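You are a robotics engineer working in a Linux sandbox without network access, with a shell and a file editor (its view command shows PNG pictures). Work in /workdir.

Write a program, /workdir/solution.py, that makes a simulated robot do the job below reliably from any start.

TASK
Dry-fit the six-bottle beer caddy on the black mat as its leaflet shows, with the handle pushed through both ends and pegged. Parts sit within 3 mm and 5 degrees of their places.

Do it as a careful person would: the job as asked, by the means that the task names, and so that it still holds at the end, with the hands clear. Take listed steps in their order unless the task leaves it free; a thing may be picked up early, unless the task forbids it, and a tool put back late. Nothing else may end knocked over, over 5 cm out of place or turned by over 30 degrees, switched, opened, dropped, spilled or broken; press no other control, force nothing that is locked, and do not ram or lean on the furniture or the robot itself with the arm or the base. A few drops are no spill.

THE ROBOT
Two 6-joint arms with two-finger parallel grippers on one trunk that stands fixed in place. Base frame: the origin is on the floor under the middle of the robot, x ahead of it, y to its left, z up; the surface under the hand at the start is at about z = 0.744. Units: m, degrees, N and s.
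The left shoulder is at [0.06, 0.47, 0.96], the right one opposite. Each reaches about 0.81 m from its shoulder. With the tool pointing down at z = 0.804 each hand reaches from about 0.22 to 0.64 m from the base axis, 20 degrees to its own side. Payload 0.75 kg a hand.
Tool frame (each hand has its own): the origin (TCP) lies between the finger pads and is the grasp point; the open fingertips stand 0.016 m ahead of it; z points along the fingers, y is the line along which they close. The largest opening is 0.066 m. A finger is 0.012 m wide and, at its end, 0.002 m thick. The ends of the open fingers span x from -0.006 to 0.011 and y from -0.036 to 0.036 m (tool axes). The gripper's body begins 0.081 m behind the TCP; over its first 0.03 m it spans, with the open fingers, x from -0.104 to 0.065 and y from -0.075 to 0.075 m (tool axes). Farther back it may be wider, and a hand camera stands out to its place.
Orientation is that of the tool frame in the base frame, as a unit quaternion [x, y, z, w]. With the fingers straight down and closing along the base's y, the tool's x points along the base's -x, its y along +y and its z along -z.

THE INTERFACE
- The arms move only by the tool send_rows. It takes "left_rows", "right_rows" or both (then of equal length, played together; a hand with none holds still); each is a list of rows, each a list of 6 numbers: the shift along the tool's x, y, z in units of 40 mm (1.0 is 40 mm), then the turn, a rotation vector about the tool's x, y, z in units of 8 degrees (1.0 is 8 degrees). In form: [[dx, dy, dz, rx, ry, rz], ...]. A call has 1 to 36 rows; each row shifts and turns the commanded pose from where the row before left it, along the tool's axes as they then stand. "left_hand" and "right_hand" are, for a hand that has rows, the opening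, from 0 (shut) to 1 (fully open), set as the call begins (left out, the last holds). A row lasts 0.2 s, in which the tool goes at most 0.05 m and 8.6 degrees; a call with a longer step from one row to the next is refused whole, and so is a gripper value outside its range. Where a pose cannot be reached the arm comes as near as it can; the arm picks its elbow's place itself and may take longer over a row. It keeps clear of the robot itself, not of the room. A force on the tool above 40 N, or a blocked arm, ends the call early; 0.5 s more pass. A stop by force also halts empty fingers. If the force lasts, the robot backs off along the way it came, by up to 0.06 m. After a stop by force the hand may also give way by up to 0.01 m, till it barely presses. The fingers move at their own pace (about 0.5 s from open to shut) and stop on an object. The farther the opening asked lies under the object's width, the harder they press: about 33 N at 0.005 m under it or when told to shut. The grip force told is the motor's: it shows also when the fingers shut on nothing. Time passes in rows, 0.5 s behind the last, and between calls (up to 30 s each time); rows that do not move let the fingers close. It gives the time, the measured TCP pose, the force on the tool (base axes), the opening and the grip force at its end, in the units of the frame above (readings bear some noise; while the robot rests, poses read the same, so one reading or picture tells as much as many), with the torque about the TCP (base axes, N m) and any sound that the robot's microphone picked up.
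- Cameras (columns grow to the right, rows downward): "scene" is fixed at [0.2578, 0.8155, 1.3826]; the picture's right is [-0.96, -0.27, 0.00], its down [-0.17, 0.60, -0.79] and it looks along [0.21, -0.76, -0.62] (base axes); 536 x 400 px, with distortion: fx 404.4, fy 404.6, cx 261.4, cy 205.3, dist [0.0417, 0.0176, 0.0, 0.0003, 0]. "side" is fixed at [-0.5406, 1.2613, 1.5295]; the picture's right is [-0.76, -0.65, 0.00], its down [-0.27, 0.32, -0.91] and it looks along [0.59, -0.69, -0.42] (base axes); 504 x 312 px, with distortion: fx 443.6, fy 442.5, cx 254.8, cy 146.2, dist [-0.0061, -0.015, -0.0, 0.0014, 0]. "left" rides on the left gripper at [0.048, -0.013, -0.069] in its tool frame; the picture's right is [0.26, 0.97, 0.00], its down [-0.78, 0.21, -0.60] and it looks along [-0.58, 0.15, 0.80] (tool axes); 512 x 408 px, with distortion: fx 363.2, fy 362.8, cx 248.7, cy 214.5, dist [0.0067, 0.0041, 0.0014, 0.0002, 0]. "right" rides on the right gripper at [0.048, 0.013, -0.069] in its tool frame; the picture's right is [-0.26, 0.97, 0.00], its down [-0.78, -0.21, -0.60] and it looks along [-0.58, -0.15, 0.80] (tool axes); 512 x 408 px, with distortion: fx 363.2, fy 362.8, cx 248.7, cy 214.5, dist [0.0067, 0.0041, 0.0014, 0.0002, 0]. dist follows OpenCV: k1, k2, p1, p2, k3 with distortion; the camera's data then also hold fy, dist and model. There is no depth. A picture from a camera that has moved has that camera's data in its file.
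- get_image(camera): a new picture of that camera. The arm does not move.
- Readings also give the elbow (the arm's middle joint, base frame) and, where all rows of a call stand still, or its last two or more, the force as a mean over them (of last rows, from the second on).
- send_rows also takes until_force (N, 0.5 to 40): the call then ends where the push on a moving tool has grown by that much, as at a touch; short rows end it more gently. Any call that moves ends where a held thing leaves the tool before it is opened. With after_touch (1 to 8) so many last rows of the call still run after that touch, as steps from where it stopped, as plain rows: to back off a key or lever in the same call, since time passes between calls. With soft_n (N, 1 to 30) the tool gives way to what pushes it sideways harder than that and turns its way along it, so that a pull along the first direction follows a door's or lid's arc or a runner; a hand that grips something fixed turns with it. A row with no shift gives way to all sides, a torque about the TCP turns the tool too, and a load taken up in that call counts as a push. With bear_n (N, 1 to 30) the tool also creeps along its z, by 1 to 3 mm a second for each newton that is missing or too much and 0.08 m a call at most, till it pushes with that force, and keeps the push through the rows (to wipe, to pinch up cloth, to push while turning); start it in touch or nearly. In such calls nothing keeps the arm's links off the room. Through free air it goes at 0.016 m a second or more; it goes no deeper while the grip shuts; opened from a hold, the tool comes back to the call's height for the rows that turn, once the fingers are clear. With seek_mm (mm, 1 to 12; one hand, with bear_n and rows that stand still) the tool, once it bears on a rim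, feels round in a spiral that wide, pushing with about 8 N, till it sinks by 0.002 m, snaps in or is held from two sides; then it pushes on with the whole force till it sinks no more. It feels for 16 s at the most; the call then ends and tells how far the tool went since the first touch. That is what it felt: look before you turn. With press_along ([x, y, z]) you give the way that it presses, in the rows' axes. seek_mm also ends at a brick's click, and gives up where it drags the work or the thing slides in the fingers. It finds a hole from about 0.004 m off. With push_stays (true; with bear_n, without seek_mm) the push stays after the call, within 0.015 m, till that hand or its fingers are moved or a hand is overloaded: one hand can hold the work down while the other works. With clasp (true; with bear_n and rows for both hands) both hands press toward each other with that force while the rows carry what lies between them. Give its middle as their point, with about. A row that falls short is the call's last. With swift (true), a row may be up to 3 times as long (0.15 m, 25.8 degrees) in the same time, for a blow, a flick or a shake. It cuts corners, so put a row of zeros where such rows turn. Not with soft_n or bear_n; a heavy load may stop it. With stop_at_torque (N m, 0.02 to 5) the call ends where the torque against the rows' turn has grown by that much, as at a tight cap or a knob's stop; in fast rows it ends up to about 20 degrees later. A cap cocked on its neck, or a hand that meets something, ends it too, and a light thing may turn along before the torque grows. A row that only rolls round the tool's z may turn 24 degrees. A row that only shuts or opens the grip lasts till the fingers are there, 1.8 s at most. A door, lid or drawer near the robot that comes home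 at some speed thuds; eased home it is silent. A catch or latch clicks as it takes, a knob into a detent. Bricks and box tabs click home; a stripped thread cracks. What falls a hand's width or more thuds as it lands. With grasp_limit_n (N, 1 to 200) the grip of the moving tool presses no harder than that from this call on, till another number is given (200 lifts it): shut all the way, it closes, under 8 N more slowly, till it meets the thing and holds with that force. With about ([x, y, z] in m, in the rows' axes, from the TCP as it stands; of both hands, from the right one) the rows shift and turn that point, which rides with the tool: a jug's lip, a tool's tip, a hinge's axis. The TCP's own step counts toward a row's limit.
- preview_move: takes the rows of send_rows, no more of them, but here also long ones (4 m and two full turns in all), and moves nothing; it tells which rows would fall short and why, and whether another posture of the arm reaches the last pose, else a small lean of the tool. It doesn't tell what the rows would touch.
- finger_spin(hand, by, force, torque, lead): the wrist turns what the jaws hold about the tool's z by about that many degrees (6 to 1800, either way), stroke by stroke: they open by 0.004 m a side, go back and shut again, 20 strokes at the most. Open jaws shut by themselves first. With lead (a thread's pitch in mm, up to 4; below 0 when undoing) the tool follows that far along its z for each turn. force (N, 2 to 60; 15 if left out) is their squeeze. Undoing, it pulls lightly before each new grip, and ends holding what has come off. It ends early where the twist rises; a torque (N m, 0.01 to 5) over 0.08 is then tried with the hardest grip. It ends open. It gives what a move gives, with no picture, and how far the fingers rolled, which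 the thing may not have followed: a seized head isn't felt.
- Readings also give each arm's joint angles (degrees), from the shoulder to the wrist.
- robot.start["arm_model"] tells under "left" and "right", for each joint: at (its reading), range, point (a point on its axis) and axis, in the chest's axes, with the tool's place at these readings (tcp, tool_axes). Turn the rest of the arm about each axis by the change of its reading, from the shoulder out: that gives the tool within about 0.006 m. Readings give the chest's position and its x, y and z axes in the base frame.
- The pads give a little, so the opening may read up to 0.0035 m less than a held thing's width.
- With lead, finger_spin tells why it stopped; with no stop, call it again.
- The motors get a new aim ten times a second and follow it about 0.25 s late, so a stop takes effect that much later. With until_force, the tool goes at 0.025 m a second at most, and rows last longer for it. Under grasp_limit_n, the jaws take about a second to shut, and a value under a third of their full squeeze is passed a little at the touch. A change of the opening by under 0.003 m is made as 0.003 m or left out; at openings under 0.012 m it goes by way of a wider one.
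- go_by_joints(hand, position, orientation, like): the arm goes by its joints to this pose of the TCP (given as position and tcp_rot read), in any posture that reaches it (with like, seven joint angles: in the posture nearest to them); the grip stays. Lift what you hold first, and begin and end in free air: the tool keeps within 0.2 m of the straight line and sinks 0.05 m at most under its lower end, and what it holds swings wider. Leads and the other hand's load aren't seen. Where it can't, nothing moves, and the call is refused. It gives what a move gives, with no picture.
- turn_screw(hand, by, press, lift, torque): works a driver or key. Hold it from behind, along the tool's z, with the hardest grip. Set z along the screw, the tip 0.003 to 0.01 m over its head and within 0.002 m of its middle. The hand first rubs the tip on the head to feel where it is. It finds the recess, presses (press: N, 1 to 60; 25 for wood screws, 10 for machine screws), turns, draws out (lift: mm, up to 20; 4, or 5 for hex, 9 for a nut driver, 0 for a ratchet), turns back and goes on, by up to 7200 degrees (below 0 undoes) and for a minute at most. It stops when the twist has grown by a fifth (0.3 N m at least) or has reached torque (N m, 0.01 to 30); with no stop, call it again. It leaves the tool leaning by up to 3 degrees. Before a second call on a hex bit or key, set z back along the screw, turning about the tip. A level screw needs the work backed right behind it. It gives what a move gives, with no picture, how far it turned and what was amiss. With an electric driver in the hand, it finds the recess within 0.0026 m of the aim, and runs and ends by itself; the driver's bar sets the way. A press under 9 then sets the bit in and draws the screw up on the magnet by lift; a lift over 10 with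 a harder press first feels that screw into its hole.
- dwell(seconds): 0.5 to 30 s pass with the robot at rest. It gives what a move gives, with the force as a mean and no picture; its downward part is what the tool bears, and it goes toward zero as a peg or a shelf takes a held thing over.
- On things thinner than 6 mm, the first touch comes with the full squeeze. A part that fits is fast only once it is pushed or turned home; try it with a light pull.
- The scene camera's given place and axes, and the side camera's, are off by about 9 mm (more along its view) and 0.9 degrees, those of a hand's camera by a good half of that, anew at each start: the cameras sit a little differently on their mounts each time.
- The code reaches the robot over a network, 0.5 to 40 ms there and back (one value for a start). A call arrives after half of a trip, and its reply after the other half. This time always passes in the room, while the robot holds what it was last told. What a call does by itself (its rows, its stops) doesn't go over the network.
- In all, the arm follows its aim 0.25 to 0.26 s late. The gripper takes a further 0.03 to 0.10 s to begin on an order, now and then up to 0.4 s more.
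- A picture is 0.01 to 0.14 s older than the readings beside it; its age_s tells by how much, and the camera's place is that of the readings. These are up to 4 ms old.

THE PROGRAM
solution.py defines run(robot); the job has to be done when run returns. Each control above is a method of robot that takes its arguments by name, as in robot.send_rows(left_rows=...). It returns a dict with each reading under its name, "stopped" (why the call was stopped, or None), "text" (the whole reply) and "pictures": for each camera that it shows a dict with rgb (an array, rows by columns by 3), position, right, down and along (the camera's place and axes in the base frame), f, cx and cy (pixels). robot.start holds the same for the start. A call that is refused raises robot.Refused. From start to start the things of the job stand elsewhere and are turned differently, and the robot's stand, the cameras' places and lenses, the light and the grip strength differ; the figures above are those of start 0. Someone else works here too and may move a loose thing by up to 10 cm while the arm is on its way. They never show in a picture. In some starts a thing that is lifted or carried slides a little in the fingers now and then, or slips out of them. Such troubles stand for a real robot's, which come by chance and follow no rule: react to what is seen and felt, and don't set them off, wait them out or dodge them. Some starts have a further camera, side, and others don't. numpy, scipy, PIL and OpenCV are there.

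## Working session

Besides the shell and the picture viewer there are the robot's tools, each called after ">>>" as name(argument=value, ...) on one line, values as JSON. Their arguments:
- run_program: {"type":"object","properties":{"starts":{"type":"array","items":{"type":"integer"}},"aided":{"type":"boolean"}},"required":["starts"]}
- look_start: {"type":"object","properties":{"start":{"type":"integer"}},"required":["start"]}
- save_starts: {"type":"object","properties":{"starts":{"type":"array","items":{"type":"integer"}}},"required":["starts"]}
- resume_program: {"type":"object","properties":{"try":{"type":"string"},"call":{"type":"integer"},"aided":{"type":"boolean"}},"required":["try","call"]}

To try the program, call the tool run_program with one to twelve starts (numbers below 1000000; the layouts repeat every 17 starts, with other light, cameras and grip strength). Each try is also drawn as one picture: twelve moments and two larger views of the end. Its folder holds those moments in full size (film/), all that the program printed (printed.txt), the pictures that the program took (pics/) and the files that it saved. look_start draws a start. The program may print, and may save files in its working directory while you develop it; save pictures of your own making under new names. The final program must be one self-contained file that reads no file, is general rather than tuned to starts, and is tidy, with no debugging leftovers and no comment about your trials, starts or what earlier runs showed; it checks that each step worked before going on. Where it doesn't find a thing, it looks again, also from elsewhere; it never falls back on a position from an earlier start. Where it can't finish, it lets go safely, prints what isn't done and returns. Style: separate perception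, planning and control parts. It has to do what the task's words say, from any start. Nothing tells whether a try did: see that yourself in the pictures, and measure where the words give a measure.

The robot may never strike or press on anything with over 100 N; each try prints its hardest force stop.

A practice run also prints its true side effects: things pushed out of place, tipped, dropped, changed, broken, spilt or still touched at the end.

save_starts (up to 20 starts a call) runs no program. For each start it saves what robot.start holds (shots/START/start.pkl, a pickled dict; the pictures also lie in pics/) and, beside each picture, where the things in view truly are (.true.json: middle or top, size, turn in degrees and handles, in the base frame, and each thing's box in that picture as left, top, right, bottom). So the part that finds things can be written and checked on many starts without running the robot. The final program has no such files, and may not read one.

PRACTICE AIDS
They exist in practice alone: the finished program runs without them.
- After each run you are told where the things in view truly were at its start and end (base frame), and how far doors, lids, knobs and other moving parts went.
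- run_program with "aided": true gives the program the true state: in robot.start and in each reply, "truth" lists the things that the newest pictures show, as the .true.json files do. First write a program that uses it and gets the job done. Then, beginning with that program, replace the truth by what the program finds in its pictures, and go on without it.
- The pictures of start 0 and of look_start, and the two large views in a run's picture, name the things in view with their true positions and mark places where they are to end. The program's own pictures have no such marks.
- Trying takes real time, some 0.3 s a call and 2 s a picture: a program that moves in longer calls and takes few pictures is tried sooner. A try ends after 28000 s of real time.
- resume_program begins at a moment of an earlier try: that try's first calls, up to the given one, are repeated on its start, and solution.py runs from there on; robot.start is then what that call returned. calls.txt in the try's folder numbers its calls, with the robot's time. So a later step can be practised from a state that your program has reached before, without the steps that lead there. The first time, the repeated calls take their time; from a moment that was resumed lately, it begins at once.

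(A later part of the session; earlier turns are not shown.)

```bash
cd /workdir && cat src/h_fit.py src/n_job.py
```

```text
# ---------------------------------------------------------------- planning: how each part goes in

def offset(point, place, turn=(0, 0, 0)):
    """A turn (degrees) about a point of a part, and then a shift (both mm)."""
    return moved(about(np.array(point) * MM, rot(np.array(turn) * DEG)), np.array(place) * MM)


def misfit(world, part, place, point=(0, 0, 0)):
    """The step from a place to a part, taken at a point of the part, and the twin of the part that is nearest."""
    errors = inv(world.floor.pose @ place) @ part.pose @ part.kind.twins
    nearest = np.argmin(norm(rotvec(errors)))
    return np.r_[apply(errors[nearest], point) - point, rotvec(errors[nearest])], part.kind.twins[nearest]


class Stage:
    """One stroke of a fitting: the part's poses, as offsets from its seat, on the way into one support."""

    def __init__(self, mate, tolerance, path, slack, way=-EZ, play=4):
        """tolerance: of the first pose, or None where the joint guides; slack, play: how far (mm) the stroke may end short, aside."""
        self.mate, self.tolerance, self.path, self.way = mate, tolerance, path, way
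        self.slack, self.play = slack * MM, play * MM


class Fitting:
    """One manner of putting a part into its place."""

    begun = False  # it begins with the part in a joint
    halfway = False  # it ends before the part is in its place
    leeway = np.inf  # how far the first support may stand from its own place
    care = 0.6  # how much a steady arm matters
    squeeze = FULL_SQUEEZE

    def __init__(self, world, place, mates, entry, stages, cost=0.0, shun=np.zeros_like):
        """mates: (support, point of the joint in the seated part's axes); stages: a function of the wiggle (mm);
        shun: the cost of holding the part, as a function of where (mm) along it."""
        self.world, self.place, self.entry, self.stages, self.cost, self.shun = world, place, entry, stages, cost, shun
        self.mates = [(support, np.array(point) * MM) for support, point in mates]

    def sockets(self):
        """Where the joints are as the supports stand, in the axes of the place."""
        return np.array([local(self.world.floor.pose @ self.place, apply(support.pose @ inv(support.place) @ self.place, point))
                         for support, point in self.mates])

    def charge(self, grips):
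        return self.cost + self.shun(grips[..., 0, 3] / MM)

    def span(self):
        return norm(np.diff(self.sockets(), axis=0)[0])

    def seat(self, mate=0):
        """The part's pose when it sits in its supports as these stand."""
        points, sockets = np.array([point for _, point in self.mates]), self.sockets()
        turn = rot(np.cross(unit(points[-1] - points[0]), unit(sockets[-1] - sockets[0])))
        return self.world.floor.pose @ self.place @ frame(turn, sockets[mate] - turn @ points[mate])

    def outline(self):
        """The part's poses from the entry on, without the wiggles."""
        poses = [self.entry]
        for pose in (pose for stage in self.stages(0) for pose in (stage.path[0], stage.path[-1])):
            count = int(norm(gap(poses[-1], pose) / spread(35, 15)) + 0.9)
            poses += [blend(poses[-1], pose, (k + 1) / count) for k in range(count)]
        return self.seat() @ np.array([*poses[:-1], pose])

    def way_to(self, pose):
        """The outline from the entry to a pose that lies about on it, and how far off that is (1 is just tolerable)."""
        outline = self.outline()
        distances = [norm(gap(each, pose) / spread(30, 25)) for each in outline]
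        return np.array([*outline[:max(np.argmin(distances), 1)], pose]), min(distances)


def panel_fittings(world, place):
    tip = (0, 0, -16)

    def stages(wiggle):
        lean = (2.5, 0, 0)
        strokes = [(0, 0, 21), (0, 0, 14.5), (0, wiggle, 13.5), (0, -wiggle, 12.5), (0, 0, 9)]
        path = [offset(tip, stroke, lean) for stroke in strokes]
        return [Stage(0, spread((1, 0.35, 2), (1, 1, 0.3)), path, 4),
                Stage(0, None, [path[-1], offset(tip, (0, 0, 6)), offset(tip, (0, 0, -2))], 4)]

    return [Fitting(world, place, [(world.floor, tip)], offset(tip, (0, 0, 45)), stages)]


def long_divider_fittings(world, place):
    """It passes between the end panels askew, and may lean toward the robot until it stands in the groove."""
    foot = (0, 0, 0)

    def fitting(lean, skew_):
        def pose(across, up, turn=0):
            dip = 105 * abs(np.sin(turn * DEG)) * np.sin(lean * DEG)
            return offset(foot, (0, across, up + dip), (lean, 0, 0)) @ frame(rz(turn * DEG))

        def stages(wiggle):
            path = [pose(0, 12, skew_ / 5), pose(0, 11), pose(0, 4.5), pose(wiggle, 3.5), pose(-wiggle, 2.5), pose(0, 0)]
            return [Stage(0, spread((0.6, 0.5, 2), (2, 0.4, 0.4)), path, 5)]

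        return Fitting(world, place, [(world.floor, foot)], pose(0, 25, skew_), stages, lean / 10)

    return [fitting(lean, skew_) for lean in (0, 8, 14, 19, 24) for skew_ in (42, -42)]


def short_divider_fittings(world, place):
    """The notches pass each other until both bottoms meet. There it takes hold of the long divider and sets it upright."""
    crossing = (0, 0, 35)

    def stages(wiggle):
        first = [(0, 0, 75), (0, 0, 69), (wiggle / 2, 0, 68), (-wiggle / 2, 0, 67), (0, 0, 66), (0, 0, 62)]
        second = [(0, 0, 39), (0, 0, 34), (wiggle / 2, wiggle / 2, 33), (-wiggle / 2, -wiggle / 2, 32), (0, 0, 31), (0, 0, 28.5)]
        first, second = ([offset(crossing, stroke) for stroke in strokes] for strokes in (first, second))
        return [Stage(0, spread((0.8, 0.8, 2), 0.7), first, 4), Stage(0, spread((0.7, 0.7, 2), 0.8), second, 3.5),
                Stage(1, None, [second[-1], second[-1], offset(crossing, (0, 0, -1))], 3.5)]

    mates = [(world.fitted(LONG)[0], crossing), (world.floor, crossing)]
    return [Fitting(world, place, mates, offset(crossing, (0, 0, 100)), stages)]


def panel_mates(world, place, end, height):
    """The joints with both end panels, the one at the given end first."""
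    panels = sorted(world.fitted(PANEL), key=lambda panel: -end * panel.place[0, 3])
    return [(panel, (side * MORTISE, 0, height - place[2, 3] / MM)) for panel, side in zip(panels, (end, -end))]


def away_from(end):
    return lambda x: 0.5 * (end * x > 10)


def spanning(end, height, along, first, second):
    """The offset of a part between the panels whose two ends are each so much (mm) aside and above the height."""
    (aside, above), (yaw, pitch) = np.add(first, second) / 2, end * np.subtract(first, second) / (2 * MORTISE) / DEG
    return offset((0, 0, 0), (end * along, aside, height + above), (0, -pitch, yaw))


def slat_fittings(world, place):
    """One tenon is lowered beside its post and laid against it, and the shoulder leans that panel outward as far as the other
    end needs room to do the same. The posts lead the tenons into the slots. Where the hand cannot follow, the slat slides down."""
    lift, outward = 118 - place[2, 3] / MM, np.array([np.sign(place[1, 3]), 1])

    def fitting(end, drop):
        def stages(wiggle):
            spare = made.span() / MM - 2 * MORTISE
            ahead, back, beside, against = 0.5 + wiggle - spare, -1 - spare, -2.5, 1 + wiggle
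            clear = min(-5, ahead)
            strokes = [(clear, (beside, 5), (beside, 14)), (clear, (beside, -8), (beside, 7)), (clear, (against, -9), (beside, 7)),
                       (ahead, (against, -9), (beside, 6)), (ahead, (against, -9), (beside, -7)),
                       (ahead, (against, -9), (against, -8)), (back - 2.5, (against, -11), (against, -10)),
                       (back - 2.5, (against, -22), (against, -20)), (back, (wiggle / 2, -27), (wiggle / 2, -25))]
            path = [spanning(end, lift, along, outward * first, outward * second) for along, first, second in strokes]
            seated = shift(x=-end * spare / 2 * MM, z=(drop - 1) * MM)
            lowering = [Stage(0, None, [path[-1], seated], 4)] if drop < lift - 26 else []
            return [Stage(0, spread((0.8, 1, 2), (1, 0.5, 0.35)), path, 7.5), *lowering]

        entry = spanning(end, lift, 0, (0, 25), (0, 30))
        made = Fitting(world, place, panel_mates(world, place, end, 100), entry, stages, drop / 15, away_from(end))
        return made

    return [fitting(end, drop) for end in (1, -1) for drop in (*range(0, int(lift) - 30, 22), lift - 26)]


def rail_fittings(world, place):
    def fitting(end):
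        def stages(wiggle):
            first = [(0, 4, 17), (0, -1.5, 12), (wiggle, -2.5, 11), (-wiggle, -3.5, 10), (0, -5, 8), (0, -8, 5)]
            second = [(0, -8, 5), (0, -9, -1.5), (wiggle, -9, -2.5), (-wiggle, -9, -3.5), (0, -9, -5), (0, -9, -9)]
            first, second = ([spanning(end, 15, along, (0, a), (0, b)) for along, a, b in strokes] for strokes in (first, second))
            tolerance = spread((0.35, 0.8, 2), (1, 0.5, 0.25))
            return [Stage(0, tolerance, first, 5), Stage(1, tolerance, second, 5.5), Stage(1, None, [second[-1], shift(z=-MM)], 3.5)]

        entry = spanning(end, 15, 0, (0, 25), (0, 35))
        return Fitting(world, place, panel_mates(world, place, end, 105), entry, stages, shun=away_from(end))

    return [fitting(end) for end in (1, -1)]


def rosette(radius, count):
    """Points (mm) whose joining lines criss-cross a disc near its middle, each with the share of the way."""
    angles = np.arange(count + 1) * 157 * DEG
    return np.c_[radius * np.cos(angles), radius * np.sin(angles), np.linspace(0, 1, count + 1)]


class Threading(Fitting):
    """The handle on its way through both panels, with one end ahead. Its poses are told by where (mm) that tip has reached."""

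    SEATED, BALANCED = 147.3, 147.3 - MORTISE
    care = 1.2

    def __init__(self, world, place, end, reached, stages, shun):
        first, second = panel_mates(world, place, -end, 216.1)
        self.end, self.reached = end, reached
        super().__init__(world, place, [first, (world.floor, (0, 0, 0)), second], self.pose(reached), stages, shun=shun)

    def pose(self, reached, across=0, up=0):
        """Once it is well through the first hole, the tip moves aside by a swing about that."""
        end, along = self.end, self.end * (reached - self.SEATED)
        if reached < 0:
            return offset((0, 0, 0), (along, across, up + 0.75))
        return offset((-end * MORTISE - along, 0, 0), (along, 0, 0.75), end * np.array([0, -up, across]) / (reached + MORTISE) / DEG)

    def through(self, mate, face, wiggle):
        """The tip feels for the hole in a panel's face, which leans away from it as far as it can, and goes through."""
        depth = np.clip(11 - self.end * (self.sockets()[mate] - self.mates[mate][1])[0] / MM, 6, 13)
        feeling = [self.pose(face + depth * share, across, up) for across, up, share in rosette(wiggle, 22)]
        path = [self.pose(face - 6), *feeling, self.pose(face + depth)]
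        return [Stage(mate, spread((2.5, 0.35, 0.35), 0.6), path, depth - 3, self.end * EX), *self.onward(mate, (face + 6, face + 17), 6)]

    def onward(self, mate, stops, slack):
        return [Stage(mate, None, [self.pose(a), self.pose(b)], slack, self.end * EX, 9) for a, b in zip(stops, stops[1:])]


class FirstHole(Threading):
    """The handle is pushed through one panel until it balances there."""

    halfway = True

    def __init__(self, world, place, end):
        def stages(wiggle):
            return [*self.through(0, -118, wiggle), *self.onward(0, (-99, -70, -20), 9), *self.onward(0, (-20, self.BALANCED), 5)]

        super().__init__(world, place, end, -150, stages, lambda x: np.abs(x) / 100)


class SecondHole(Threading):
    """Held lightly near its tip, so that it does not bind, the handle is led through the other panel and set in the middle."""

    begun, squeeze = True, 3

    def __init__(self, world, place, along):
        def stages(wiggle):
            centring = Stage(1, spread((0.8, 3, 3), 3), [self.pose(self.SEATED)] * 2, 2.5, end * EX, 6)
            return [*self.through(2, 106, wiggle), *self.onward(2, (125, 142), 6), centring] if self.reached < 122 else [centring]

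        end = -1 if along > 0 else 1
        super().__init__(world, place, end, self.SEATED - abs(along), stages, lambda x: np.abs(end * x - 78) / 12)

    def charge(self, grips):
        """The hand's own camera should face the tip."""
        return super().charge(grips) + 0.5 * (1 + self.end * grips[..., 0, 0])


def threaded(world):
    """Whether the handle is well on its way through the panels."""
    return np.all(np.abs(misfit(world, *world.parts(HANDLE), *HANDLE.places)[0]) < spread((160, 25, 25), 15))


def handle_fittings(world, place):
    if threaded(world):
        return [SecondHole(world, place, misfit(world, *world.parts(HANDLE), place)[0][0] / MM)]
    return [FirstHole(world, place, end) for end in (1, -1)]


def peg_fittings(world, place):
    """The peg is tilted, so that the rim of its pin dips into the bore as it is drawn across the handle. Set upright, it
    draws the handle to where its head clears the panel."""
    tip, panel = (0, 0, -26), min(world.fitted(PANEL), key=lambda each: norm(each.place[:3, 3] - place[:3, 3]))
    outward = np.sign(place[0, 3])

    def fitting(side, drop):
        def stages(wiggle):
            strokes = [(0, wiggle, 30, 15), (0, wiggle, 24.5, 15), (0, -1, 23.5, 15), (wiggle - 1, -1.5, 23, 15),
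                       (1 - wiggle, -1.5, 22.5, 15), (0, -1, 22, 12), (0, 0, 21, 5), (0, 0, 18, 0)]
            path = [offset(tip, (along, side * across, up), (side * tilt, 0, 0)) for along, across, up, tilt in strokes]
            beside = [offset(tip, (outward, 0, up)) for up in (17, 10)]
            return [Stage(0, spread((0.3, 0.5, 1), (2, 1.5, 30)), path, 5), Stage(1, None, [path[-1], *beside], 3),
                    Stage(2, None, [beside[-1], shift(z=drop * MM)], 4)]

        mates = [(support, tip) for support in (world.fitted(HANDLE)[0], panel, world.floor)]
        made = Fitting(world, place, mates, offset(tip, (0, 0, 55), (side * 15, 0, 0)), stages, drop / 10)
        made.leeway, made.care = 4.5 * MM, 1.5
        return made

    return [fitting(side, drop) for side in (1, -1) for drop in (1, 6, 10)]


# The leaflet's steps after the floor: a kind, its fittings, and which of its places are filled, the far ones first.
STEPS = [(PANEL, panel_fittings, (0, 1)), (LONG, long_divider_fittings, (0,)), (SHORT, short_divider_fittings, (0, 1)),
         (PALE, slat_fittings, (0, 1)), (RED, slat_fittings, (0, 1)), (PALE, slat_fittings, (2, 3)),
         (RAIL, rail_fittings, (0, 1)), (HANDLE, handle_fittings, (0,)), (PEG, peg_fittings, (0, 1))]


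# ---------------------------------------------------------------- control: the whole job

def first_look(robot):
    """Finds the bench; if the first pictures do not show it, from higher up."""
    start = robot.start
    for _ in range(4):
        support, world, sightings = first_sight(start)
        if support > 0.42:
            return world, sightings
        rows = [[0, 0, -0.4, 0, 0, 0.5]] * 2 + [[0] * 6]
        start = robot.send_rows(left_rows=rows, right_rows=rows)
        start["pictures"] = {name: robot.get_image(camera=name)["pictures"][name] for name in robot.start["pictures"]}
    raise Trouble("the kit was not found")


class Job:
    """Follows the leaflet, and mends what goes wrong on the way."""

    TRIES = 14
    ASKEW = 3.7 * DEG  # the turn of the floor on the mat that brings the far slots within reach

    def __init__(self, robot):
        self.world, self.sightings = first_look(robot)
        self.crew = Crew(robot, self.world)

    def persist(self, step, *arguments):
        upset = False
        for _ in range(self.TRIES):
            try:
                if upset:
                    self.recover()
                return step(*arguments)
            except Exception as trouble:  # whatever has gone wrong, the hands must not be left holding something
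                print("Trouble:", trouble)
                upset = not isinstance(trouble, NoWay)
        raise Trouble("too many tries have failed")

    def recover(self):
        """Opens the fingers that hold nothing, and looks at the caddy and at what is held."""
        for hand, drive in self.crew.drives.items():
            if drive.shut and not self.world.held(hand):
                drive.grip(hand.opening + SPARE)
        self.world.floor.disturb(spread((1, 1, 0), (0, 0, 0.5)))
        for hand in self.world.hands.values():
            part = self.world.held(hand)
            if part:
                part.disturb(Handling.SLIDE * 3, hand.pose @ frame(place=PAD))
                self.crew.look(hand.name, part)

    def take_stock(self, parts):
        sightings, self.sightings = self.sightings, []
        Search(self.crew, sightings).run(parts)

    def survey(self):
        for sighting in self.sightings:
            if sighting.name in HANDS:
                sighting.review()
        self.take_stock(self.world.parts())

    def set_floor(self):
        world = self.world
        side = 1 if world.bench.pose[1, 3] > 0.04 else -1
        for _ in range(4):
            self.take_stock([world.floor])
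            if world.floor.lost:
                raise Trouble("the floor was not found")
            target = world.mat.pose @ shift(x=-MM) @ frame(rz(side * self.ASKEW)) @ ON_MAT
            if world.floor.pose[:3, 0] @ target[:3, 0] < 0:
                world.floor.relabel(FLOOR.twins[1])
            ends = np.outer([1, -1], [0.125, 0, 0])
            misses = norm((apply(world.floor.pose, ends) - apply(target, ends))[:, :2])
            if misses.max() < 1.8 * MM:
                return
            for hand, miss in zip(("right", "left"), misses):
                if miss > 1.5 * MM:
                    Handling(self.crew, world.floor).drag(world.hands[hand], target)

    def adopt(self, part, place):
        """Counts a part as fitted if it sits in a place, and otherwise as loose. The joints hold it along and across."""
        step, twin = misfit(self.world, part, place)
        along, pitch = {HANDLE: (3.5, 2.5), PEG: (20, 10)}.get(part.kind, (5, 2.5))
        sits = not part.lost and np.all(np.abs(step) < spread((along, 3.5, 2.8), (10, pitch, 10)))
        if part.place is not None and not sits:
            part.trust[:] = 0
        part.attach(self.world.floor if sits else self.world.bench)
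        part.place = place if sits else None
        if sits:
            part.relabel(twin)
        return sits

    def choose(self, kind, failed):
        """The part to take next: first one that is in the way, and rather not one that has others on it or has failed."""
        def cost(part):
            others = Boxes.join([TABLE, *[each.boxes for each in self.world.loose() if each is not part and not each.lost]])
            buried = part.shape.boxes.at(moved(part.pose, 25 * MM * EZ)).clearance(others, 0) < 0
            in_the_way = part.boxes.clearance(CADDY.at(self.world.floor.pose), 0) < 0
            return not in_the_way, failed.count(part) + 1.5 * buried

        parts = [part for part in self.world.loose(kind) if not part.lost]
        if not parts:
            raise Trouble(f"no {kind.name} was found")
        return min(parts, key=cost)

    def fill(self, kind, fittings, place, failed):
        world = self.world
        if kind is PEG:
            self.fill(HANDLE, handle_fittings, *HANDLE.places, [])
        part = next((part for part in world.parts(kind) if isinstance(part.parent, Hand) or part.place is place), None)
        if part is None:
            self.take_stock([part for part in world.loose() if not (part.lost and part.sought and part.kind is not kind)])
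            if any(self.adopt(part, place) for part in world.loose(kind)):
                return
            part = self.choose(kind, failed)
        if part.place is None:
            for hand in world.hands.values():
                if world.held(hand) not in (None, part):
                    self.crew.rest(hand)
            handling = Handling(self.crew, part)
            try:
                handling.run(fittings, place)
            except NoWay:
                failed.append(part)
                part.trust[:] = 0
                if failed.count(part) % 3 == 0 and isinstance(part.parent, Hand):
                    handling.put_down()
                raise
        Search(self.crew).check(part)
        if not self.adopt(part, place):
            raise Trouble(f"the {kind.name} does not sit in its place")

    def inspect(self, handle):
        """Looks at the caddy from both ends, and tells how far the handle lies from the middle."""
        Handling(self.crew, handle).jostle()
        for hand in self.world.idle():
            ends = handle.pose @ frame(place=np.outer([1, -1], MORTISE * MM * EX))
            end = min(ends, key=lambda each: norm(each[:3, 3] - hand.linkage.shoulder))
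            self.crew.ask(hand, Question(self.world, handle, (self.world.floor, end, spread((0.3, 1, 1), np.inf))))
        return abs(misfit(self.world, handle, *HANDLE.places)[0][0])

    def centre(self):
        """The pegs leave the handle some play; it is set in the middle of that."""
        handle = self.world.parts(HANDLE)[0]
        for again in (True, True, False):
            if handle.place is None:
                Handling(self.crew, handle).run(handle_fittings, *HANDLE.places)
            if self.inspect(handle) < 1.3 * MM or not again:
                return
            handle.attach(self.world.bench)
            handle.place = None

    def let_go(self):
        for hand in self.world.hands.values():
            if self.world.held(hand):
                Handling(self.crew, self.world.held(hand)).put_down()
        for hand in self.world.hands.values():
            self.crew.rest(hand)

    def steps(self):
        return [(self.survey,), (self.set_floor,),
                *[(self.fill, kind, fittings, kind.places[k], []) for kind, fittings, numbers in STEPS for k in numbers],
                (self.centre,)]

    def report(self):
        faults = [f"one {part.kind.name} is not fitted" for part in self.world.parts() if part.place is None]
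        for part in self.world.fitted():
            distance, angle = norm(misfit(self.world, part, part.place, part.shape.middle)[0].reshape(2, 3))
            if distance > 3 * MM or angle > 5 * DEG + np.pi / len(part.kind.twins) * (part.kind is PEG):
                faults.append(f"one {part.kind.name} sits {distance / MM:.1f} mm and {angle / DEG:.1f} degrees off")
        print("Not done: " + "; ".join(faults) if faults else "The caddy is assembled.")

    def run(self):
        try:
            for step in self.steps():
                self.persist(*step)
        except Trouble as trouble:
            print("Giving up:", trouble)
        with suppress(Trouble):
            self.persist(self.let_go)
        self.report()


def run(robot):
    try:
        job = Job(robot)
    except Trouble as trouble:
        print("Nothing is done:", trouble)
    else:
        job.run()
```

```bash
cd /workdir && cat src/i_grip.py src/bc_kit.py
```

```text
# ---------------------------------------------------------------- planning: grips and hand-overs

class Pinch:
    """Grips across one pair of a part's faces, as tool poses in the part's axes. Its twins give further ones."""

    def __init__(self, kind, axis, width, centres, cost=0.0):
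        self.width, self.cost = width * MM, cost
        flips, angles = grid([0, np.pi], np.arange(0, 360, 7.5) * DEG)
        turns = np.roll(np.eye(3), axis - 1, 0) @ rz(flips) @ ry(angles)
        poses = frame(turns, np.array(centres)[:, None] * MM - turns @ PAD).reshape(-1, 4, 4)
        gripper = Linkage("left").hand(self.width + 2 * MM)
        palm = Linkage("left").palm.grown(8 * MM)
        self.poses = poses[Boxes.join([gripper, palm]).at(poses).clearance(kind.shape.boxes, MM) > 0]


def flat(xs, zs):
    return [(x, 0, z) for x in xs for z in zs]


def slat_pinches(kind):
    return [Pinch(kind, 1, 12, flat((0, 18, 55, 75, 97), (0,)) + flat((0, 18, 55, 75), (7,))),
            Pinch(kind, 1, 5.8, [(114, 0, 2), (125, 0, 9)], 0.3), Pinch(kind, 2, 26, flat((0, 50, 95), (0,)), 1)]


PINCHES = {
    FLOOR: [Pinch(FLOOR, 0, 13.6, [(125.2, 0, -3)])],
    PANEL: [Pinch(PANEL, 1, 12, flat((0, 16, 32), (100, 130, 160)) + flat((55,), (60, 90))),
            Pinch(PANEL, 1, 12, flat((0, 14), (190,)), 0.2), Pinch(PANEL, 0, 55, flat((0,), (214,)), 2)],
    LONG: [Pinch(LONG, 1, 6, flat((0, 12, 23, 49, 62, 78, 95), (66, 50)))],
    SHORT: [Pinch(SHORT, 1, 6, flat((0, 20, 40, 57), (61, 48)))],
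    PALE: slat_pinches(PALE), RED: slat_pinches(RED),
    RAIL: [Pinch(RAIL, 1, 32, flat((0, 40, 80, 105, 126.5), (0,))),
           Pinch(RAIL, 2, 11, [(x, y, 0) for x in (0, 50, 90, 125) for y in (0, 8)], 0.3)],
    HANDLE: [Pinch(HANDLE, 1, 18, flat((0, 35, 78, 108, 138), (0,))), Pinch(HANDLE, 2, 18, flat((0, 35, 78, 108, 140), (0,)))],
    PEG: [Pinch(PEG, 1, 15, flat((0,), (7, 13, 19))), Pinch(PEG, 1, 15, flat((0,), (3, 22)), 0.5),
          Pinch(PEG, 1, 8, flat((0,), (-13, -20)), 1.5), Pinch(PEG, 2, 51, flat((0, 2.5), (-0.5,)), 3)]}
SPARE = 8 * MM  # how much wider than the part the fingers open, at the least


class Hold:
    """One hand's grip on a part."""

    def __init__(self, hand, grip, width, cost=0.0, fitting=None):
        self.hand, self.grip, self.width, self.cost, self.fitting = hand, grip, width, cost, fitting
        self.pose = None  # of the part when the hand takes it over from the other, or lays it down
        self.twin = None  # the turn of the part's axes that the fitting takes
        self.way = None  # the part's poses from where it is free to where the hand takes it


def width_across(kind, grip):
    """How wide the part is between the fingers of a grip."""
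    pinches = PINCHES[kind]
    tips = (kind.twins @ grip @ frame(place=PAD))[:, None]
    apart = [np.min(norm((tips - pinch.poses @ frame(place=PAD))[..., :3, :] * [0, 0.05, 0, 1]).sum(-1)) for pinch in pinches]
    return pinches[int(np.argmin(apart))].width


def shortfall(value, enough):
    return np.where(value < 0, np.inf, np.clip(1 - value / enough, 0, 1) ** 2)


def strain(kind, poses, grips):
    """The cost of the twist that a part's weight puts on the fingers."""
    tools = poses @ grips
    lever = poses[..., :3, :3] @ kind.centre + poses[..., :3, 3] - tools[..., :3, 3] - tools[..., :3, :3] @ PAD
    torque = np.einsum("...ji,...j->...i", tools[..., :3, :3], np.cross(lever, -kind.weight * EZ))
    return np.sum((torque / [0.04, 0.08, 0.08]) ** 2, -1)


def unsteadiness(q):
    """The straighter the elbow, the less truly the arm follows small steps."""
    return 1 / np.sin(np.maximum(q[..., 2] - 11 * DEG, 5 * DEG) / 2)


class Planner:
    """Chooses how a part gets from where it is into its place."""

    BACK = np.array([12, 30, 55, 85]) * MM
    WAYS = np.array([ry(angle * DEG) @ -EZ for angle in (0, 30, -30, 60, -60)])

    HAND_OVER, RELAY, DESPERATE = 3.0, 10.0, 18.0  # costs
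    GRACE = 1.0 * MM  # by how much the boxes may overlap for a grip that is already taken

    def __init__(self, world, part):
        self.world, self.part, self.kind, self.fittings = world, part, part.kind, []
        self.rng = np.random.default_rng()
        self.expected = 0.0

    @property
    def begun(self):
        return any(fitting.begun for fitting in self.fittings)

    def space(self, hand, width, others=()):
        return Space(self.world, hand, width + SPARE, ignored=[self.part], others=list(others))

    @staticmethod
    def rate(space, tools, grace=0.0, care=0.0):
        """The cost of rows of tool poses that follow each other."""
        q, clear = space.reach(tools, 12 * MM)
        return (4 * shortfall(clear + grace, 12 * MM) + 3 * shortfall(space.linkage.leeway(q).min(-1), 12 * DEG)
                + care * unsteadiness(q).mean(-1))

    def exits(self, space, tools, grips, grace=0.0):
        """For each tool pose the best straight way of the open fingers off the part, and its cost."""
        steps = frame(place=self.WAYS[:, None] * self.BACK[:, None])
        lines = tools[:, None, None] @ steps
        costs = self.rate(space, np.concatenate([np.broadcast_to(tools[:, None, None], lines[:, :, :1].shape), lines], 2), grace)
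        free = space.gripper.at(grips[:, None] @ steps[:, -1]).clearance(self.kind.shape.boxes, 25 * MM)
        costs = 0.5 * costs + 2 * shortfall(free, 25 * MM) + 0.3 * (1 + self.WAYS[:, 2])
        best = np.argmin(costs, 1)
        return lines[np.arange(len(best)), best], costs[np.arange(len(best)), best]

    def options(self, hand, poses, fitting=None):
        """The cost of each twin of each grip, for a part that goes through the poses to where it rests."""
        out = []
        for pinch in PINCHES[self.kind]:
            space, grips = self.space(hand, pinch.width), self.kind.twins[:, None] @ pinch.poses
            costs = pinch.cost + strain(self.kind, poses[-1], grips) + (fitting.charge(grips) if fitting else 0)
            costs[space.linkage.leeway(space.linkage.joints(poses[-1] @ grips)) < 0] = np.inf
            good = np.isfinite(costs)
            costs[good] += np.where(space.reach((poses[-1] @ grips[good])[:, None], MM)[1] > 0, 0, np.inf)
            good = np.isfinite(costs)
            costs[good] += self.rate(space, poses @ grips[good][:, None], care=fitting.care if fitting else 0)
            good = np.isfinite(costs) & (costs <= costs.min(0) + 0.3)
            costs[good] += self.exits(space, poses[-1] @ grips[good], grips[good])[1]
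            out.append(np.where(good, costs, np.inf))
        return np.hstack(out)

    def lift(self):
        """The part's poses from where it is free of its neighbours down to where it rests."""
        poses = moved(self.part.pose, np.arange(0.025, 0.3, 0.015)[:, None] * EZ)
        others = Boxes.join([body.boxes for body in self.world.present() if body is not self.part])
        free = self.kind.shape.boxes.at(poses).clearance(others, 15 * MM) >= 15 * MM
        return np.array([*poses[np.argmax(free)::-2], self.part.pose])

    def holds(self, hand, costs, fitting=None):
        """The grips that have a finite cost, each with its best twin, by their number."""
        pinches = [(pinch, pose) for pinch in PINCHES[self.kind] for pose in pinch.poses]
        twins = np.argmin(costs, 0)
        return {k: Hold(hand, self.kind.twins[twin] @ pinches[k][1], pinches[k][0].width, costs[twin, k], fitting)
                for k, twin in enumerate(twins) if np.isfinite(costs[twin, k])}

    def best_holds(self, hand, ways):
        """For each grip, the hold in the best of some ways, each of which is the part's poses and a fitting or None."""
        found = {}
        for poses, fitting in ways:
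            for k, hold in self.holds(hand, self.options(hand, poses, fitting), fitting).items():
                if k not in found or hold.cost < found[k].cost:
                    found[k], hold.way = hold, poses
        return found

    def first_holds(self, hand):
        """The holds that can take the part up, or back out of a fitting in which it has stuck."""
        begun = [(fitting.way_to(self.part.pose @ twin), inv(twin)) for fitting in self.fittings for twin in self.kind.twins[:4]]
        ways = [poses @ back for (poses, distance), back in begun if distance < 1]
        return self.best_holds(hand, [(poses, None) for poses in ways or [self.lift()]])

    def last_holds(self, hand):
        return self.best_holds(hand, [(fitting.outline(), fitting) for fitting in self.fittings])

    def present_cost(self, fittings, twins, grace):
        """The least cost of fitting the part as it is held, and the fitting and the twin of the part that have it."""
        hand, grips = self.part.parent, twins @ inv(self.part.value)
        space, best = self.space(hand, width_across(self.kind, grips[0])), (np.inf, None, None)
        for fitting in fittings:
            poses = fitting.outline()
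            costs = (fitting.charge(grips) + strain(self.kind, poses[-1], grips) + self.exits(space, poses[-1] @ grips, grips, grace)[1]
                     + self.rate(space, poses @ grips[:, None], grace, fitting.care))
            best = min(best, (costs.min(), fitting, twins[np.argmin(costs)]), key=lambda each: each[0])
        return best

    def present_hold(self, twins):
        grip = inv(self.part.value)
        hold = Hold(self.part.parent, grip, width_across(self.kind, grip))
        hold.cost, hold.fitting, hold.twin = self.present_cost(self.fittings, twins, self.GRACE)
        return hold

    def few(self, holds, count, scatter=1.5):
        """Some good holds, of differing sorts."""
        return sorted(holds, key=lambda hold: hold.cost + self.rng.exponential(scatter))[:count]

    def pairs(self, givers, takers, rounds=20):
        """Pairs of holds that leave each other room, with their cost, the cheapest first."""
        found = []
        for scatter in 1.5 + 0.4 * np.arange(rounds):
            some = self.few(givers, 10, scatter)
            if len(found) >= 20 or not some:
                break
            hands = [giver.hand.linkage.closing(giver.width, SPARE).at(giver.grip) for giver in some]
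            held = Boxes(np.array([each.poses for each in hands]), hands[0].halves)
            for taker in self.few(takers, 14, scatter):
                grips = self.kind.twins[self.rng.permutation(len(self.kind.twins))[:6]] @ taker.grip
                room = taker.hand.linkage.closing(taker.width, 2 * SPARE).at(grips[:, None]).clearance(held, 30 * MM)
                costs = taker.cost + 3 * shortfall(room - 4.5 * MM, 25 * MM)
                found += [(some[k].cost + costs[n, k], some[k], Hold(taker.hand, grips[n], taker.width, taker.cost, taker.fitting))
                          for n, k in np.argwhere(np.isfinite(costs))]
        return sorted(found, key=lambda pair: pair[0])

    def meeting(self, giver, taker):
        """The cost and the part's pose for handing it from one hold to the other."""
        count = 1500
        turns = np.vstack([rz(self.rng.uniform(-np.pi, np.pi, count)) @ rx(self.rng.normal(0, 0.1, count)),
                           Rotation.random(count, self.rng).as_matrix()])
        middle = (giver.grip[:3, 3] + taker.grip[:3, 3]) / 2
        places = self.rng.uniform([0.3, -0.1, 0.93], [0.48, 0.1, 1.15], (len(turns), 3))
        poses = frame(turns, places - turns @ middle)
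        ready = taker.grip @ shift(z=-self.BACK[-1])
        qs = [hold.hand.linkage.joints(poses @ grip) for hold, grip in ((giver, giver.grip), (taker, taker.grip), (taker, ready))]
        costs = (2 * shortfall(np.min([giver.hand.linkage.leeway(q) for q in qs], 0) - 4 * DEG, 25 * DEG)
                 + 0.5 * (strain(self.kind, poses, giver.grip) + strain(self.kind, poses, taker.grip))
                 + 0.05 * np.sum((qs[0] - giver.hand.q) ** 2, 1) + 0.05 * np.sum(qs[1][:, 3:] ** 2, 1))
        for k in np.argsort(costs)[:8]:
            if np.isfinite(costs[k]):
                arms = [Space.arm_of(hold.hand, q[k], hold.width + SPARE, 0) for hold, q in zip((giver, taker), qs)]
                loaded = Space(self.world, giver.hand, load=(self.part, inv(giver.grip)), others=[taker.hand.linkage.links(qs[1][k])])
                taking = self.space(taker.hand, taker.width, [giver.hand.linkage.links(qs[0][k])])
                if min(loaded.clearance(qs[0][k], 0.04), taking.clearance(qs[1][k], 0.04)) >= 0.04:
                    ways = [self.exits(self.space(hold.hand, hold.width, [arm]), (poses[k] @ hold.grip)[None], hold.grip[None])[1][0]
                            for hold, arm in zip((giver, taker), arms[::-1])]
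                    if np.isfinite(sum(ways)):
                        return costs[k] + sum(ways) / 2, poses[k]
        return np.inf, None

    def hand_over(self, pairs, tries=12):
        """The cheapest of the first pairs that can meet: its cost and its two holds."""
        best = (np.inf, [])
        for number, (cost, giver, taker) in enumerate(pairs[:8 * tries]):
            if cost + self.HAND_OVER > best[0] or (number >= tries and best[1]):
                break
            more, taker.pose = self.meeting(giver, taker)
            best = min(best, (cost + more + self.HAND_OVER, [giver, taker]), key=lambda plan: plan[0])
        return best

    def plans_in_place(self):
        """For a part that is already in a joint: its present hold, or else those of the idle hands."""
        self.part.relabel(misfit(self.world, self.part, self.fittings[0].place)[1])
        if isinstance(self.part.parent, Hand):
            holds = [self.present_hold(np.eye(4)[None])]
        else:
            holds = [hold for hand in self.world.idle() for hold in self.last_holds(hand).values()]
        return [(hold.cost, [hold]) for hold in holds]

    def plans_afresh(self):
        hands = self.world.hands.values()
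        if isinstance(self.part.parent, Hand):
            present = self.present_hold(self.kind.twins)
            plans = [(present.cost, [present])]
            if present.cost < self.expected + 3:
                return plans
            firsts = {hand: {-1: Hold(hand, present.grip, present.width)} if hand is present.hand else {} for hand in hands}
        else:
            firsts, plans = {hand: self.first_holds(hand) for hand in hands}, []
        lasts = {hand: self.last_holds(hand) for hand in hands}
        for hand in hands:
            plans += [(first.cost + lasts[hand][k].cost, [first]) for k, first in firsts[hand].items() if k in lasts[hand]]
        for hand in hands:
            other = self.world.other(hand)
            least = sum(min((hold.cost for hold in holds.values()), default=np.inf) for holds in (firsts[hand], lasts[other]))
            if least + self.HAND_OVER < min((cost for cost, _ in plans), default=np.inf):
                plans.append(self.hand_over(self.pairs(firsts[hand].values(), lasts[other].values())))
        if not any(np.isfinite(cost) for cost, _ in plans):
            plans = [self.by_way_of(self.world.other(hand), firsts[hand], lasts[hand]) for hand in hands]
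        if self.kind is PEG and min(cost for cost, _ in plans) > self.DESPERATE:
            plans += self.by_way_of_bench([hold for each in firsts.values() for hold in each.values()], lasts)
        self.expected = min((hold.cost for each in lasts.values() for hold in each.values()), default=0)
        return plans

    def plan(self, fittings):
        """The holds through which the part passes; the last one fits it. If it is held, the first is the present one."""
        self.fittings = fittings
        plans = self.plans_in_place() if self.begun else self.plans_afresh()
        cost, holds = min(plans, key=lambda plan: plan[0], default=(np.inf, []))
        if not np.isfinite(cost):
            raise NoWay(f"no way was found to bring the {self.kind.name} into its place")
        return holds

    def resting_place(self, hold):
        """The cost and the pose for setting the part down: rather flat, clear of everything else, where both hands reach."""
        shape, count = self.kind.shape, 12000
        sides = np.array([rx(k * 90 * DEG) for k in range(4)] + [ry(90 * DEG), ry(-90 * DEG)])
        sides = frame(self.rng.choice((sides[:, None] @ self.kind.twins[:, :3, :3]).reshape(-1, 3, 3), count))
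        low, high = (bound[..., 2] for bound in shape.boxes.at(sides).bounds())
        drops, middle = self.rng.choice([1, 5, 13, 23], count) * MM, local(self.world.bench.pose, np.array([0.38, 0, 0]))[:2]
        places = np.c_[np.clip(self.rng.normal(middle, (0.08, 0.2), (count, 2)), (-0.25, -0.4), (0.1, 0.5)), drops - low.min(1)]
        poses = self.world.bench.pose @ frame(rz(self.rng.integers(8, size=count) * 45 * DEG), places) @ sides
        space = Space(self.world, hold.hand, hold.width + SPARE, (self.part, inv(hold.grip)))
        lines = np.array([moved(poses, up * EZ) for up in (0.06, 0.03, 0)]).swapaxes(0, 1) @ hold.grip
        hemmed = shape.boxes.grown(0.02).at(moved(poses, 0.02 * EZ)).clearance(space.obstacles, 0)
        floating = shape.boxes.at(poses).clearance(space.obstacles, 0.025)
        costs = drops + 5 * floating + high.max(1) - low.min(1) - hemmed + 0.1 * norm(places[:, :2] - middle)
        costs[space.reach(lines, MM)[1] <= 0] = np.inf
        return costs.min(), poses[np.argmin(costs)]

    def by_way_of(self, helper, firsts, lasts):
        """A plan in which one hand changes its grip while the helper holds the part."""
        costs = np.hstack([pinch.cost + strain(self.kind, np.eye(4), pinch.poses) for pinch in PINCHES[self.kind]])
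        middles = self.few(self.holds(helper, costs[None]).values(), 60)
        onward = [(middle, self.hand_over(self.pairs([middle], lasts.values(), 1), 1)[0]) for middle in middles[:30] if lasts]
        takers = [Hold(helper, middle.grip, middle.width, cost) for middle, cost in onward if np.isfinite(cost)]
        return self.hand_over(self.pairs(firsts.values(), takers))

    def by_way_of_bench(self, firsts, lasts):
        """Plans in which the part is laid down where a hand can take it as the fitting needs."""
        plans = []
        for hold in map(copy, (self.few(firsts, 12) * 12)[:12]):
            cost, hold.pose = self.resting_place(hold)
            way = moved(hold.pose, np.outer([0.04, 0], EZ))
            onward = [again.cost + lasts[hand][k].cost for hand in lasts if lasts[hand] and np.isfinite(cost)
                      for k, again in self.holds(hand, self.options(hand, way)).items() if k in lasts[hand]]
            plans.append((hold.cost + 100 * cost + self.RELAY + min(onward, default=np.inf), [hold]))
        return plans


# ---------------------------------------------------------------- the kit and its bench

QUARTER = rz(90 * DEG)
TURNS_Z = [np.eye(4), frame(rz(np.pi))]
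TURNS_XZ = TURNS_Z + [frame(rx(np.pi)), frame(ry(np.pi))]
MORTISE, CROSSING, SLOT, POST, BORE = 112, 35.85, 76.1, 84.5, 127.2  # mm from the floor's middle


class Kind:
    """One sort of part: its solid, the turns that leave it unchanged, and its places in the floor's axes."""

    def __init__(self, name, shape, twins, places, red=False):
        self.name, self.shape, self.twins, self.places, self.red = name, shape, np.array(twins), places, red
        volumes = np.prod(2 * shape.boxes.halves, 1)
        self.weight, self.centre = 9.81 * 560 * volumes.sum(), volumes @ shape.boxes.poses[:, :3, 3] / volumes.sum()


def placed(turn, x, y, z):
    return frame(turn, np.array([x, y, z]) * MM)


def floor_kind():
    inner, outer = MORTISE - 6.4, MORTISE + 6.4
    mortises = [oblong(s * inner, s * outer, -40.5, 40.5) for s in (1, -1)]
    with_groove = mirrored([(inner, -3.4), (inner, -40.5), (outer, -40.5), (outer, 40.5), (inner, 40.5), (inner, 3.4)])
    outline = oblong(-132, 132, -95, 95)
    shape = Shape([Prism("xyz", outline, -18, -6, mortises), Prism("xyz", outline, -6, 0, [with_groove])],
                  boxes=Boxes.spanning((-inner, inner, -40.5, 40.5, -18, 0), (-132, 132, 40.5, 95, -18, 0), (-132, 132, -95, -40.5, -18, 0),
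                                       (outer, 132, -40.5, 40.5, -18, 0), (-132, -outer, -40.5, 40.5, -18, 0)))
    return Kind("floor", shape, TURNS_Z, [])


def panel_kind():
    half = [(38, -16), (40, -14), (40, 0), (95, 0), (95, 90), (89.4, 90), (89.4, 103), (87.4, 105), (81.6, 105),
            (79.6, 103), (79.6, 12), (72.6, 12), (72.6, 88.5), (71.1, 90), (63.7, 90), (63.7, 106), (27.8, 206.8),
            (27.3, 222.5), (21.2, 235), (8, 240)]
    side = Boxes.join([Boxes.spanning((79.6, 89.4, -6, 6, 90, 105)),
                       Boxes.spanning((-30, 0, -6, 6, 0, 107)).at(placed(ry(-np.arctan2(35.9, 100.8)), 63.7, 0, 106))])
    boxes = Boxes.join([Boxes.spanning((-40, 40, -6, 6, -16, 0), (-95, 95, -6, 6, 0, 90), (-63.7, 63.7, -6, 6, 90, 106),
                                       (-27.8, 27.8, -6, 6, 106, 240)), *[side.at(turn) for turn in TURNS_Z]])
    shape = Shape([Prism("xzy", mirrored(half), -6, 6, [oblong(-9.7, 9.7, 207.1, 226.6)])], boxes=boxes)
    return Kind("end panel", shape, TURNS_Z, [placed(QUARTER, s * MORTISE, 0, 0) for s in (1, -1)])


def long_divider_kind():
    outer, inner = CROSSING + 3.45, CROSSING - 3.45
    half = [(102, 0), (105, 3), (105, 76), (outer + 2, 76), (outer, 74), (outer, 41), (inner, 41), (inner, 74),
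            (inner - 2, 76)]
    return Kind("long divider", Shape([Prism("xzy", mirrored(half), -3, 3)]), TURNS_Z, [placed(np.eye(3), 0, 0, -6)])


def short_divider_kind():
    half = [(3.5, 35.5), (3.5, 2), (5.5, 0), (67.5, 0), (67.5, 70)]
    return Kind("short divider", Shape([Prism("xzy", mirrored(half), -3, 3)]), TURNS_Z,
                [placed(QUARTER, s * CROSSING, 0, 0) for s in (1, -1)])


def slat_kind(name, heights, red):
    shape = Shape([Prism("xyz", mirrored([(105.2, -6), (105.2, -2.9), (124, -2.9), (124, 2.9), (105.2, 2.9), (105.2, 6)]), -13, 13)],
                  boxes=Boxes.spanning((-105.2, 105.2, -6, 6, -13, 13), (-124, 124, -2.9, 2.9, -13, 13)))
    return Kind(name, shape, TURNS_XZ, [placed(np.eye(3), 0, s * SLOT, z) for z in heights for s in (1, -1)], red)


def rail_kind():
    holes = [oblong(s * MORTISE - 6.7, s * MORTISE + 6.7, -5.6, 5.6) for s in (1, -1)]
    return Kind("top rail", Shape([Prism("xyz", oblong(-130, 130, -16, 16), -5.5, 5.5, holes)]), TURNS_XZ,
                [placed(np.eye(3), 0, s * POST, 95.5) for s in (1, -1)])


def handle_kind():
    section = mirrored([(8.3, -9), (9, -8.3), (9, 8.3), (8.3, 9)])
    rims = [ring_mark(s * BORE, 0, z, 4.5) for s in (1, -1) for z in (9, -9)]
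    return Kind("handle", Shape([Prism("yzx", section, -147.3, 147.3)], rims, rounded=True), TURNS_XZ,
                [placed(np.eye(3), 0, 0, 216.1)])


def peg_kind():
    shape = Shape([Prism("xyz", circle(0, 0, 7.5), 0, 25), Prism("xyz", circle(0, 0, 4), -26, 0)])
    return Kind("peg", shape, [frame(rz(k * 15 * DEG)) for k in range(24)],
                [placed(np.eye(3), s * BORE, 0, 225.1) for s in (1, -1)], red=True)


FLOOR, PANEL, LONG, SHORT = floor_kind(), panel_kind(), long_divider_kind(), short_divider_kind()
PALE, RED = slat_kind("pale slat", (25, 77), False), slat_kind("red slat", (51,), True)
RAIL, HANDLE, PEG = rail_kind(), handle_kind(), peg_kind()
BOARDS = (PANEL, LONG, SHORT)  # the parts that stand on edge in their racks, and can lean there
SLIDING = (HANDLE, PEG)  # the parts that can still shift lengthwise when they are fitted
PEEPHOLE = Boxes.spanning((-10, 10, -0.1, 0.1, 207, 227))  # what shows through a panel's hole is too dark to be told
CADDY = Boxes.spanning((-135, 135, -100, 100, 0, 250))  # the room that it takes above its floor

# The bench's axes: the origin on the table under the mat's middle, x away from the robot, y to the left.
TABLE_HEIGHT = 0.74
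MAT = Shape([block(-108.5, 108.5, -154.5, 154.5, 0, 2)])
ON_MAT = placed(QUARTER.T, 0, 0, 20)
NOTCHES = 187.2 + 42.1 * np.arange(6)


def racks():
    """The plates and racks that are screwed to the bench."""
    walls = np.r_[171, np.c_[NOTCHES - 6.6, NOTCHES + 6.6].ravel(), 413]
    comb = [(171, 4), *[(y, z) for a, b in walls.reshape(-1, 2) for y, z in ((a, 10), (a, 19.5), (b, 19.5), (b, 10))][1:-1],
            (413, 4)]
    spans = [(-223.5, -203.4), (-63.2, -43.2)]
    teeth = Boxes.spanning(*[(*span, a, b, 4, 19.5) for span in spans for a, b in walls.reshape(-1, 2)])
    slats = [block(-266.5, 68, 165, 416, 0, 4), block(20.3, 56.3, 190.1, 295.3, 4, 32.2)]
    rails = [block(-273, -119, -140, 140, 0, 4), *[block(-271, -122, s * 75, s * 85, 4, 12) for s in (1, -1)]]
    boards = [block(-266.5, 68, -416, -165, 0, 4),
              *[block(-101, 9, a, b, 4, 21.6) for a, b in ((-201.3, -183), (-261.3, -208.7), (-323, -268.7), (-386.8, -336.6), (-413, -400.2))],
              *[block(-217 + t * 3.7, -217 + t * 15.3, -290.5 + s * 59.5, -290.5 + s * 80, 4, 28) for s in (1, -1) for t in (1, -1)]]
    holes = [ring_mark(38.3, y, 32.2, 4.9) for y in (215.1, 270.2)]
    return [Shape(slats + [Prism("yzx", comb, *span) for span in spans], holes, boxes=Boxes.join([teeth, Shape(slats).boxes])),
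            Shape(rails), Shape(boards)]


RACKS = racks()
# Each part in its rack, with its play there along and across (mm) and in turn (degrees).
RACKED = [(FLOOR, ON_MAT, (6, 6, 2.5)), *[(PANEL, placed(np.eye(3), -47, y, 22), (2, 0.7, 0.3)) for y in (-330.3, -393.8)],
          (LONG, placed(QUARTER, -217, -290.7, 8), (5, 0.5, 0.3)),
          *[(SHORT, placed(np.eye(3), -47, y, 6), (4, 0.7, 0.3)) for y in (-205.3, -265.3)],
          *[(RED if k < 2 else PALE, placed(np.eye(3), -133, y, 23), (7, 0.6, 0.3)) for k, y in enumerate(NOTCHES)],
          *[(RAIL, placed(QUARTER, x, 0, 17.5), (6, 5, 2.5)) for x in (-140, -202)],
          (HANDLE, placed(QUARTER, -260, -10, 21), (15, 6, 2.5))]
# The table, the wall, the leaflet and the neighbours' things, none of which may be touched.
TABLE = Boxes.spanning((-310, 500, -1500, 1500, -60, 0))
TABLE_TOP = Shape([block(-307, 330, -1500, 439, -40, 0), block(-400, 330, 444.3, 1500, -40, 0)], boxes=TABLE)
STRAYS = Boxes.spanning((-310, 330, -432, 600, 0, 65))  # where a part may lie while it is not known where
SURROUNDINGS = Boxes.join([
    Boxes.spanning((330, 500, -1500, 1500, 0, 1200), (-310, 330, -1100, -432, 0, 45), (-310, 330, 600, 1500, 0, 140),
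                   (130, 330, -1100, -470, 0, 260)),
    Boxes.spanning((0, 120, -50, 400, 0, 295)).at(placed(ry(28 * DEG), 128, 0, 0))])
```

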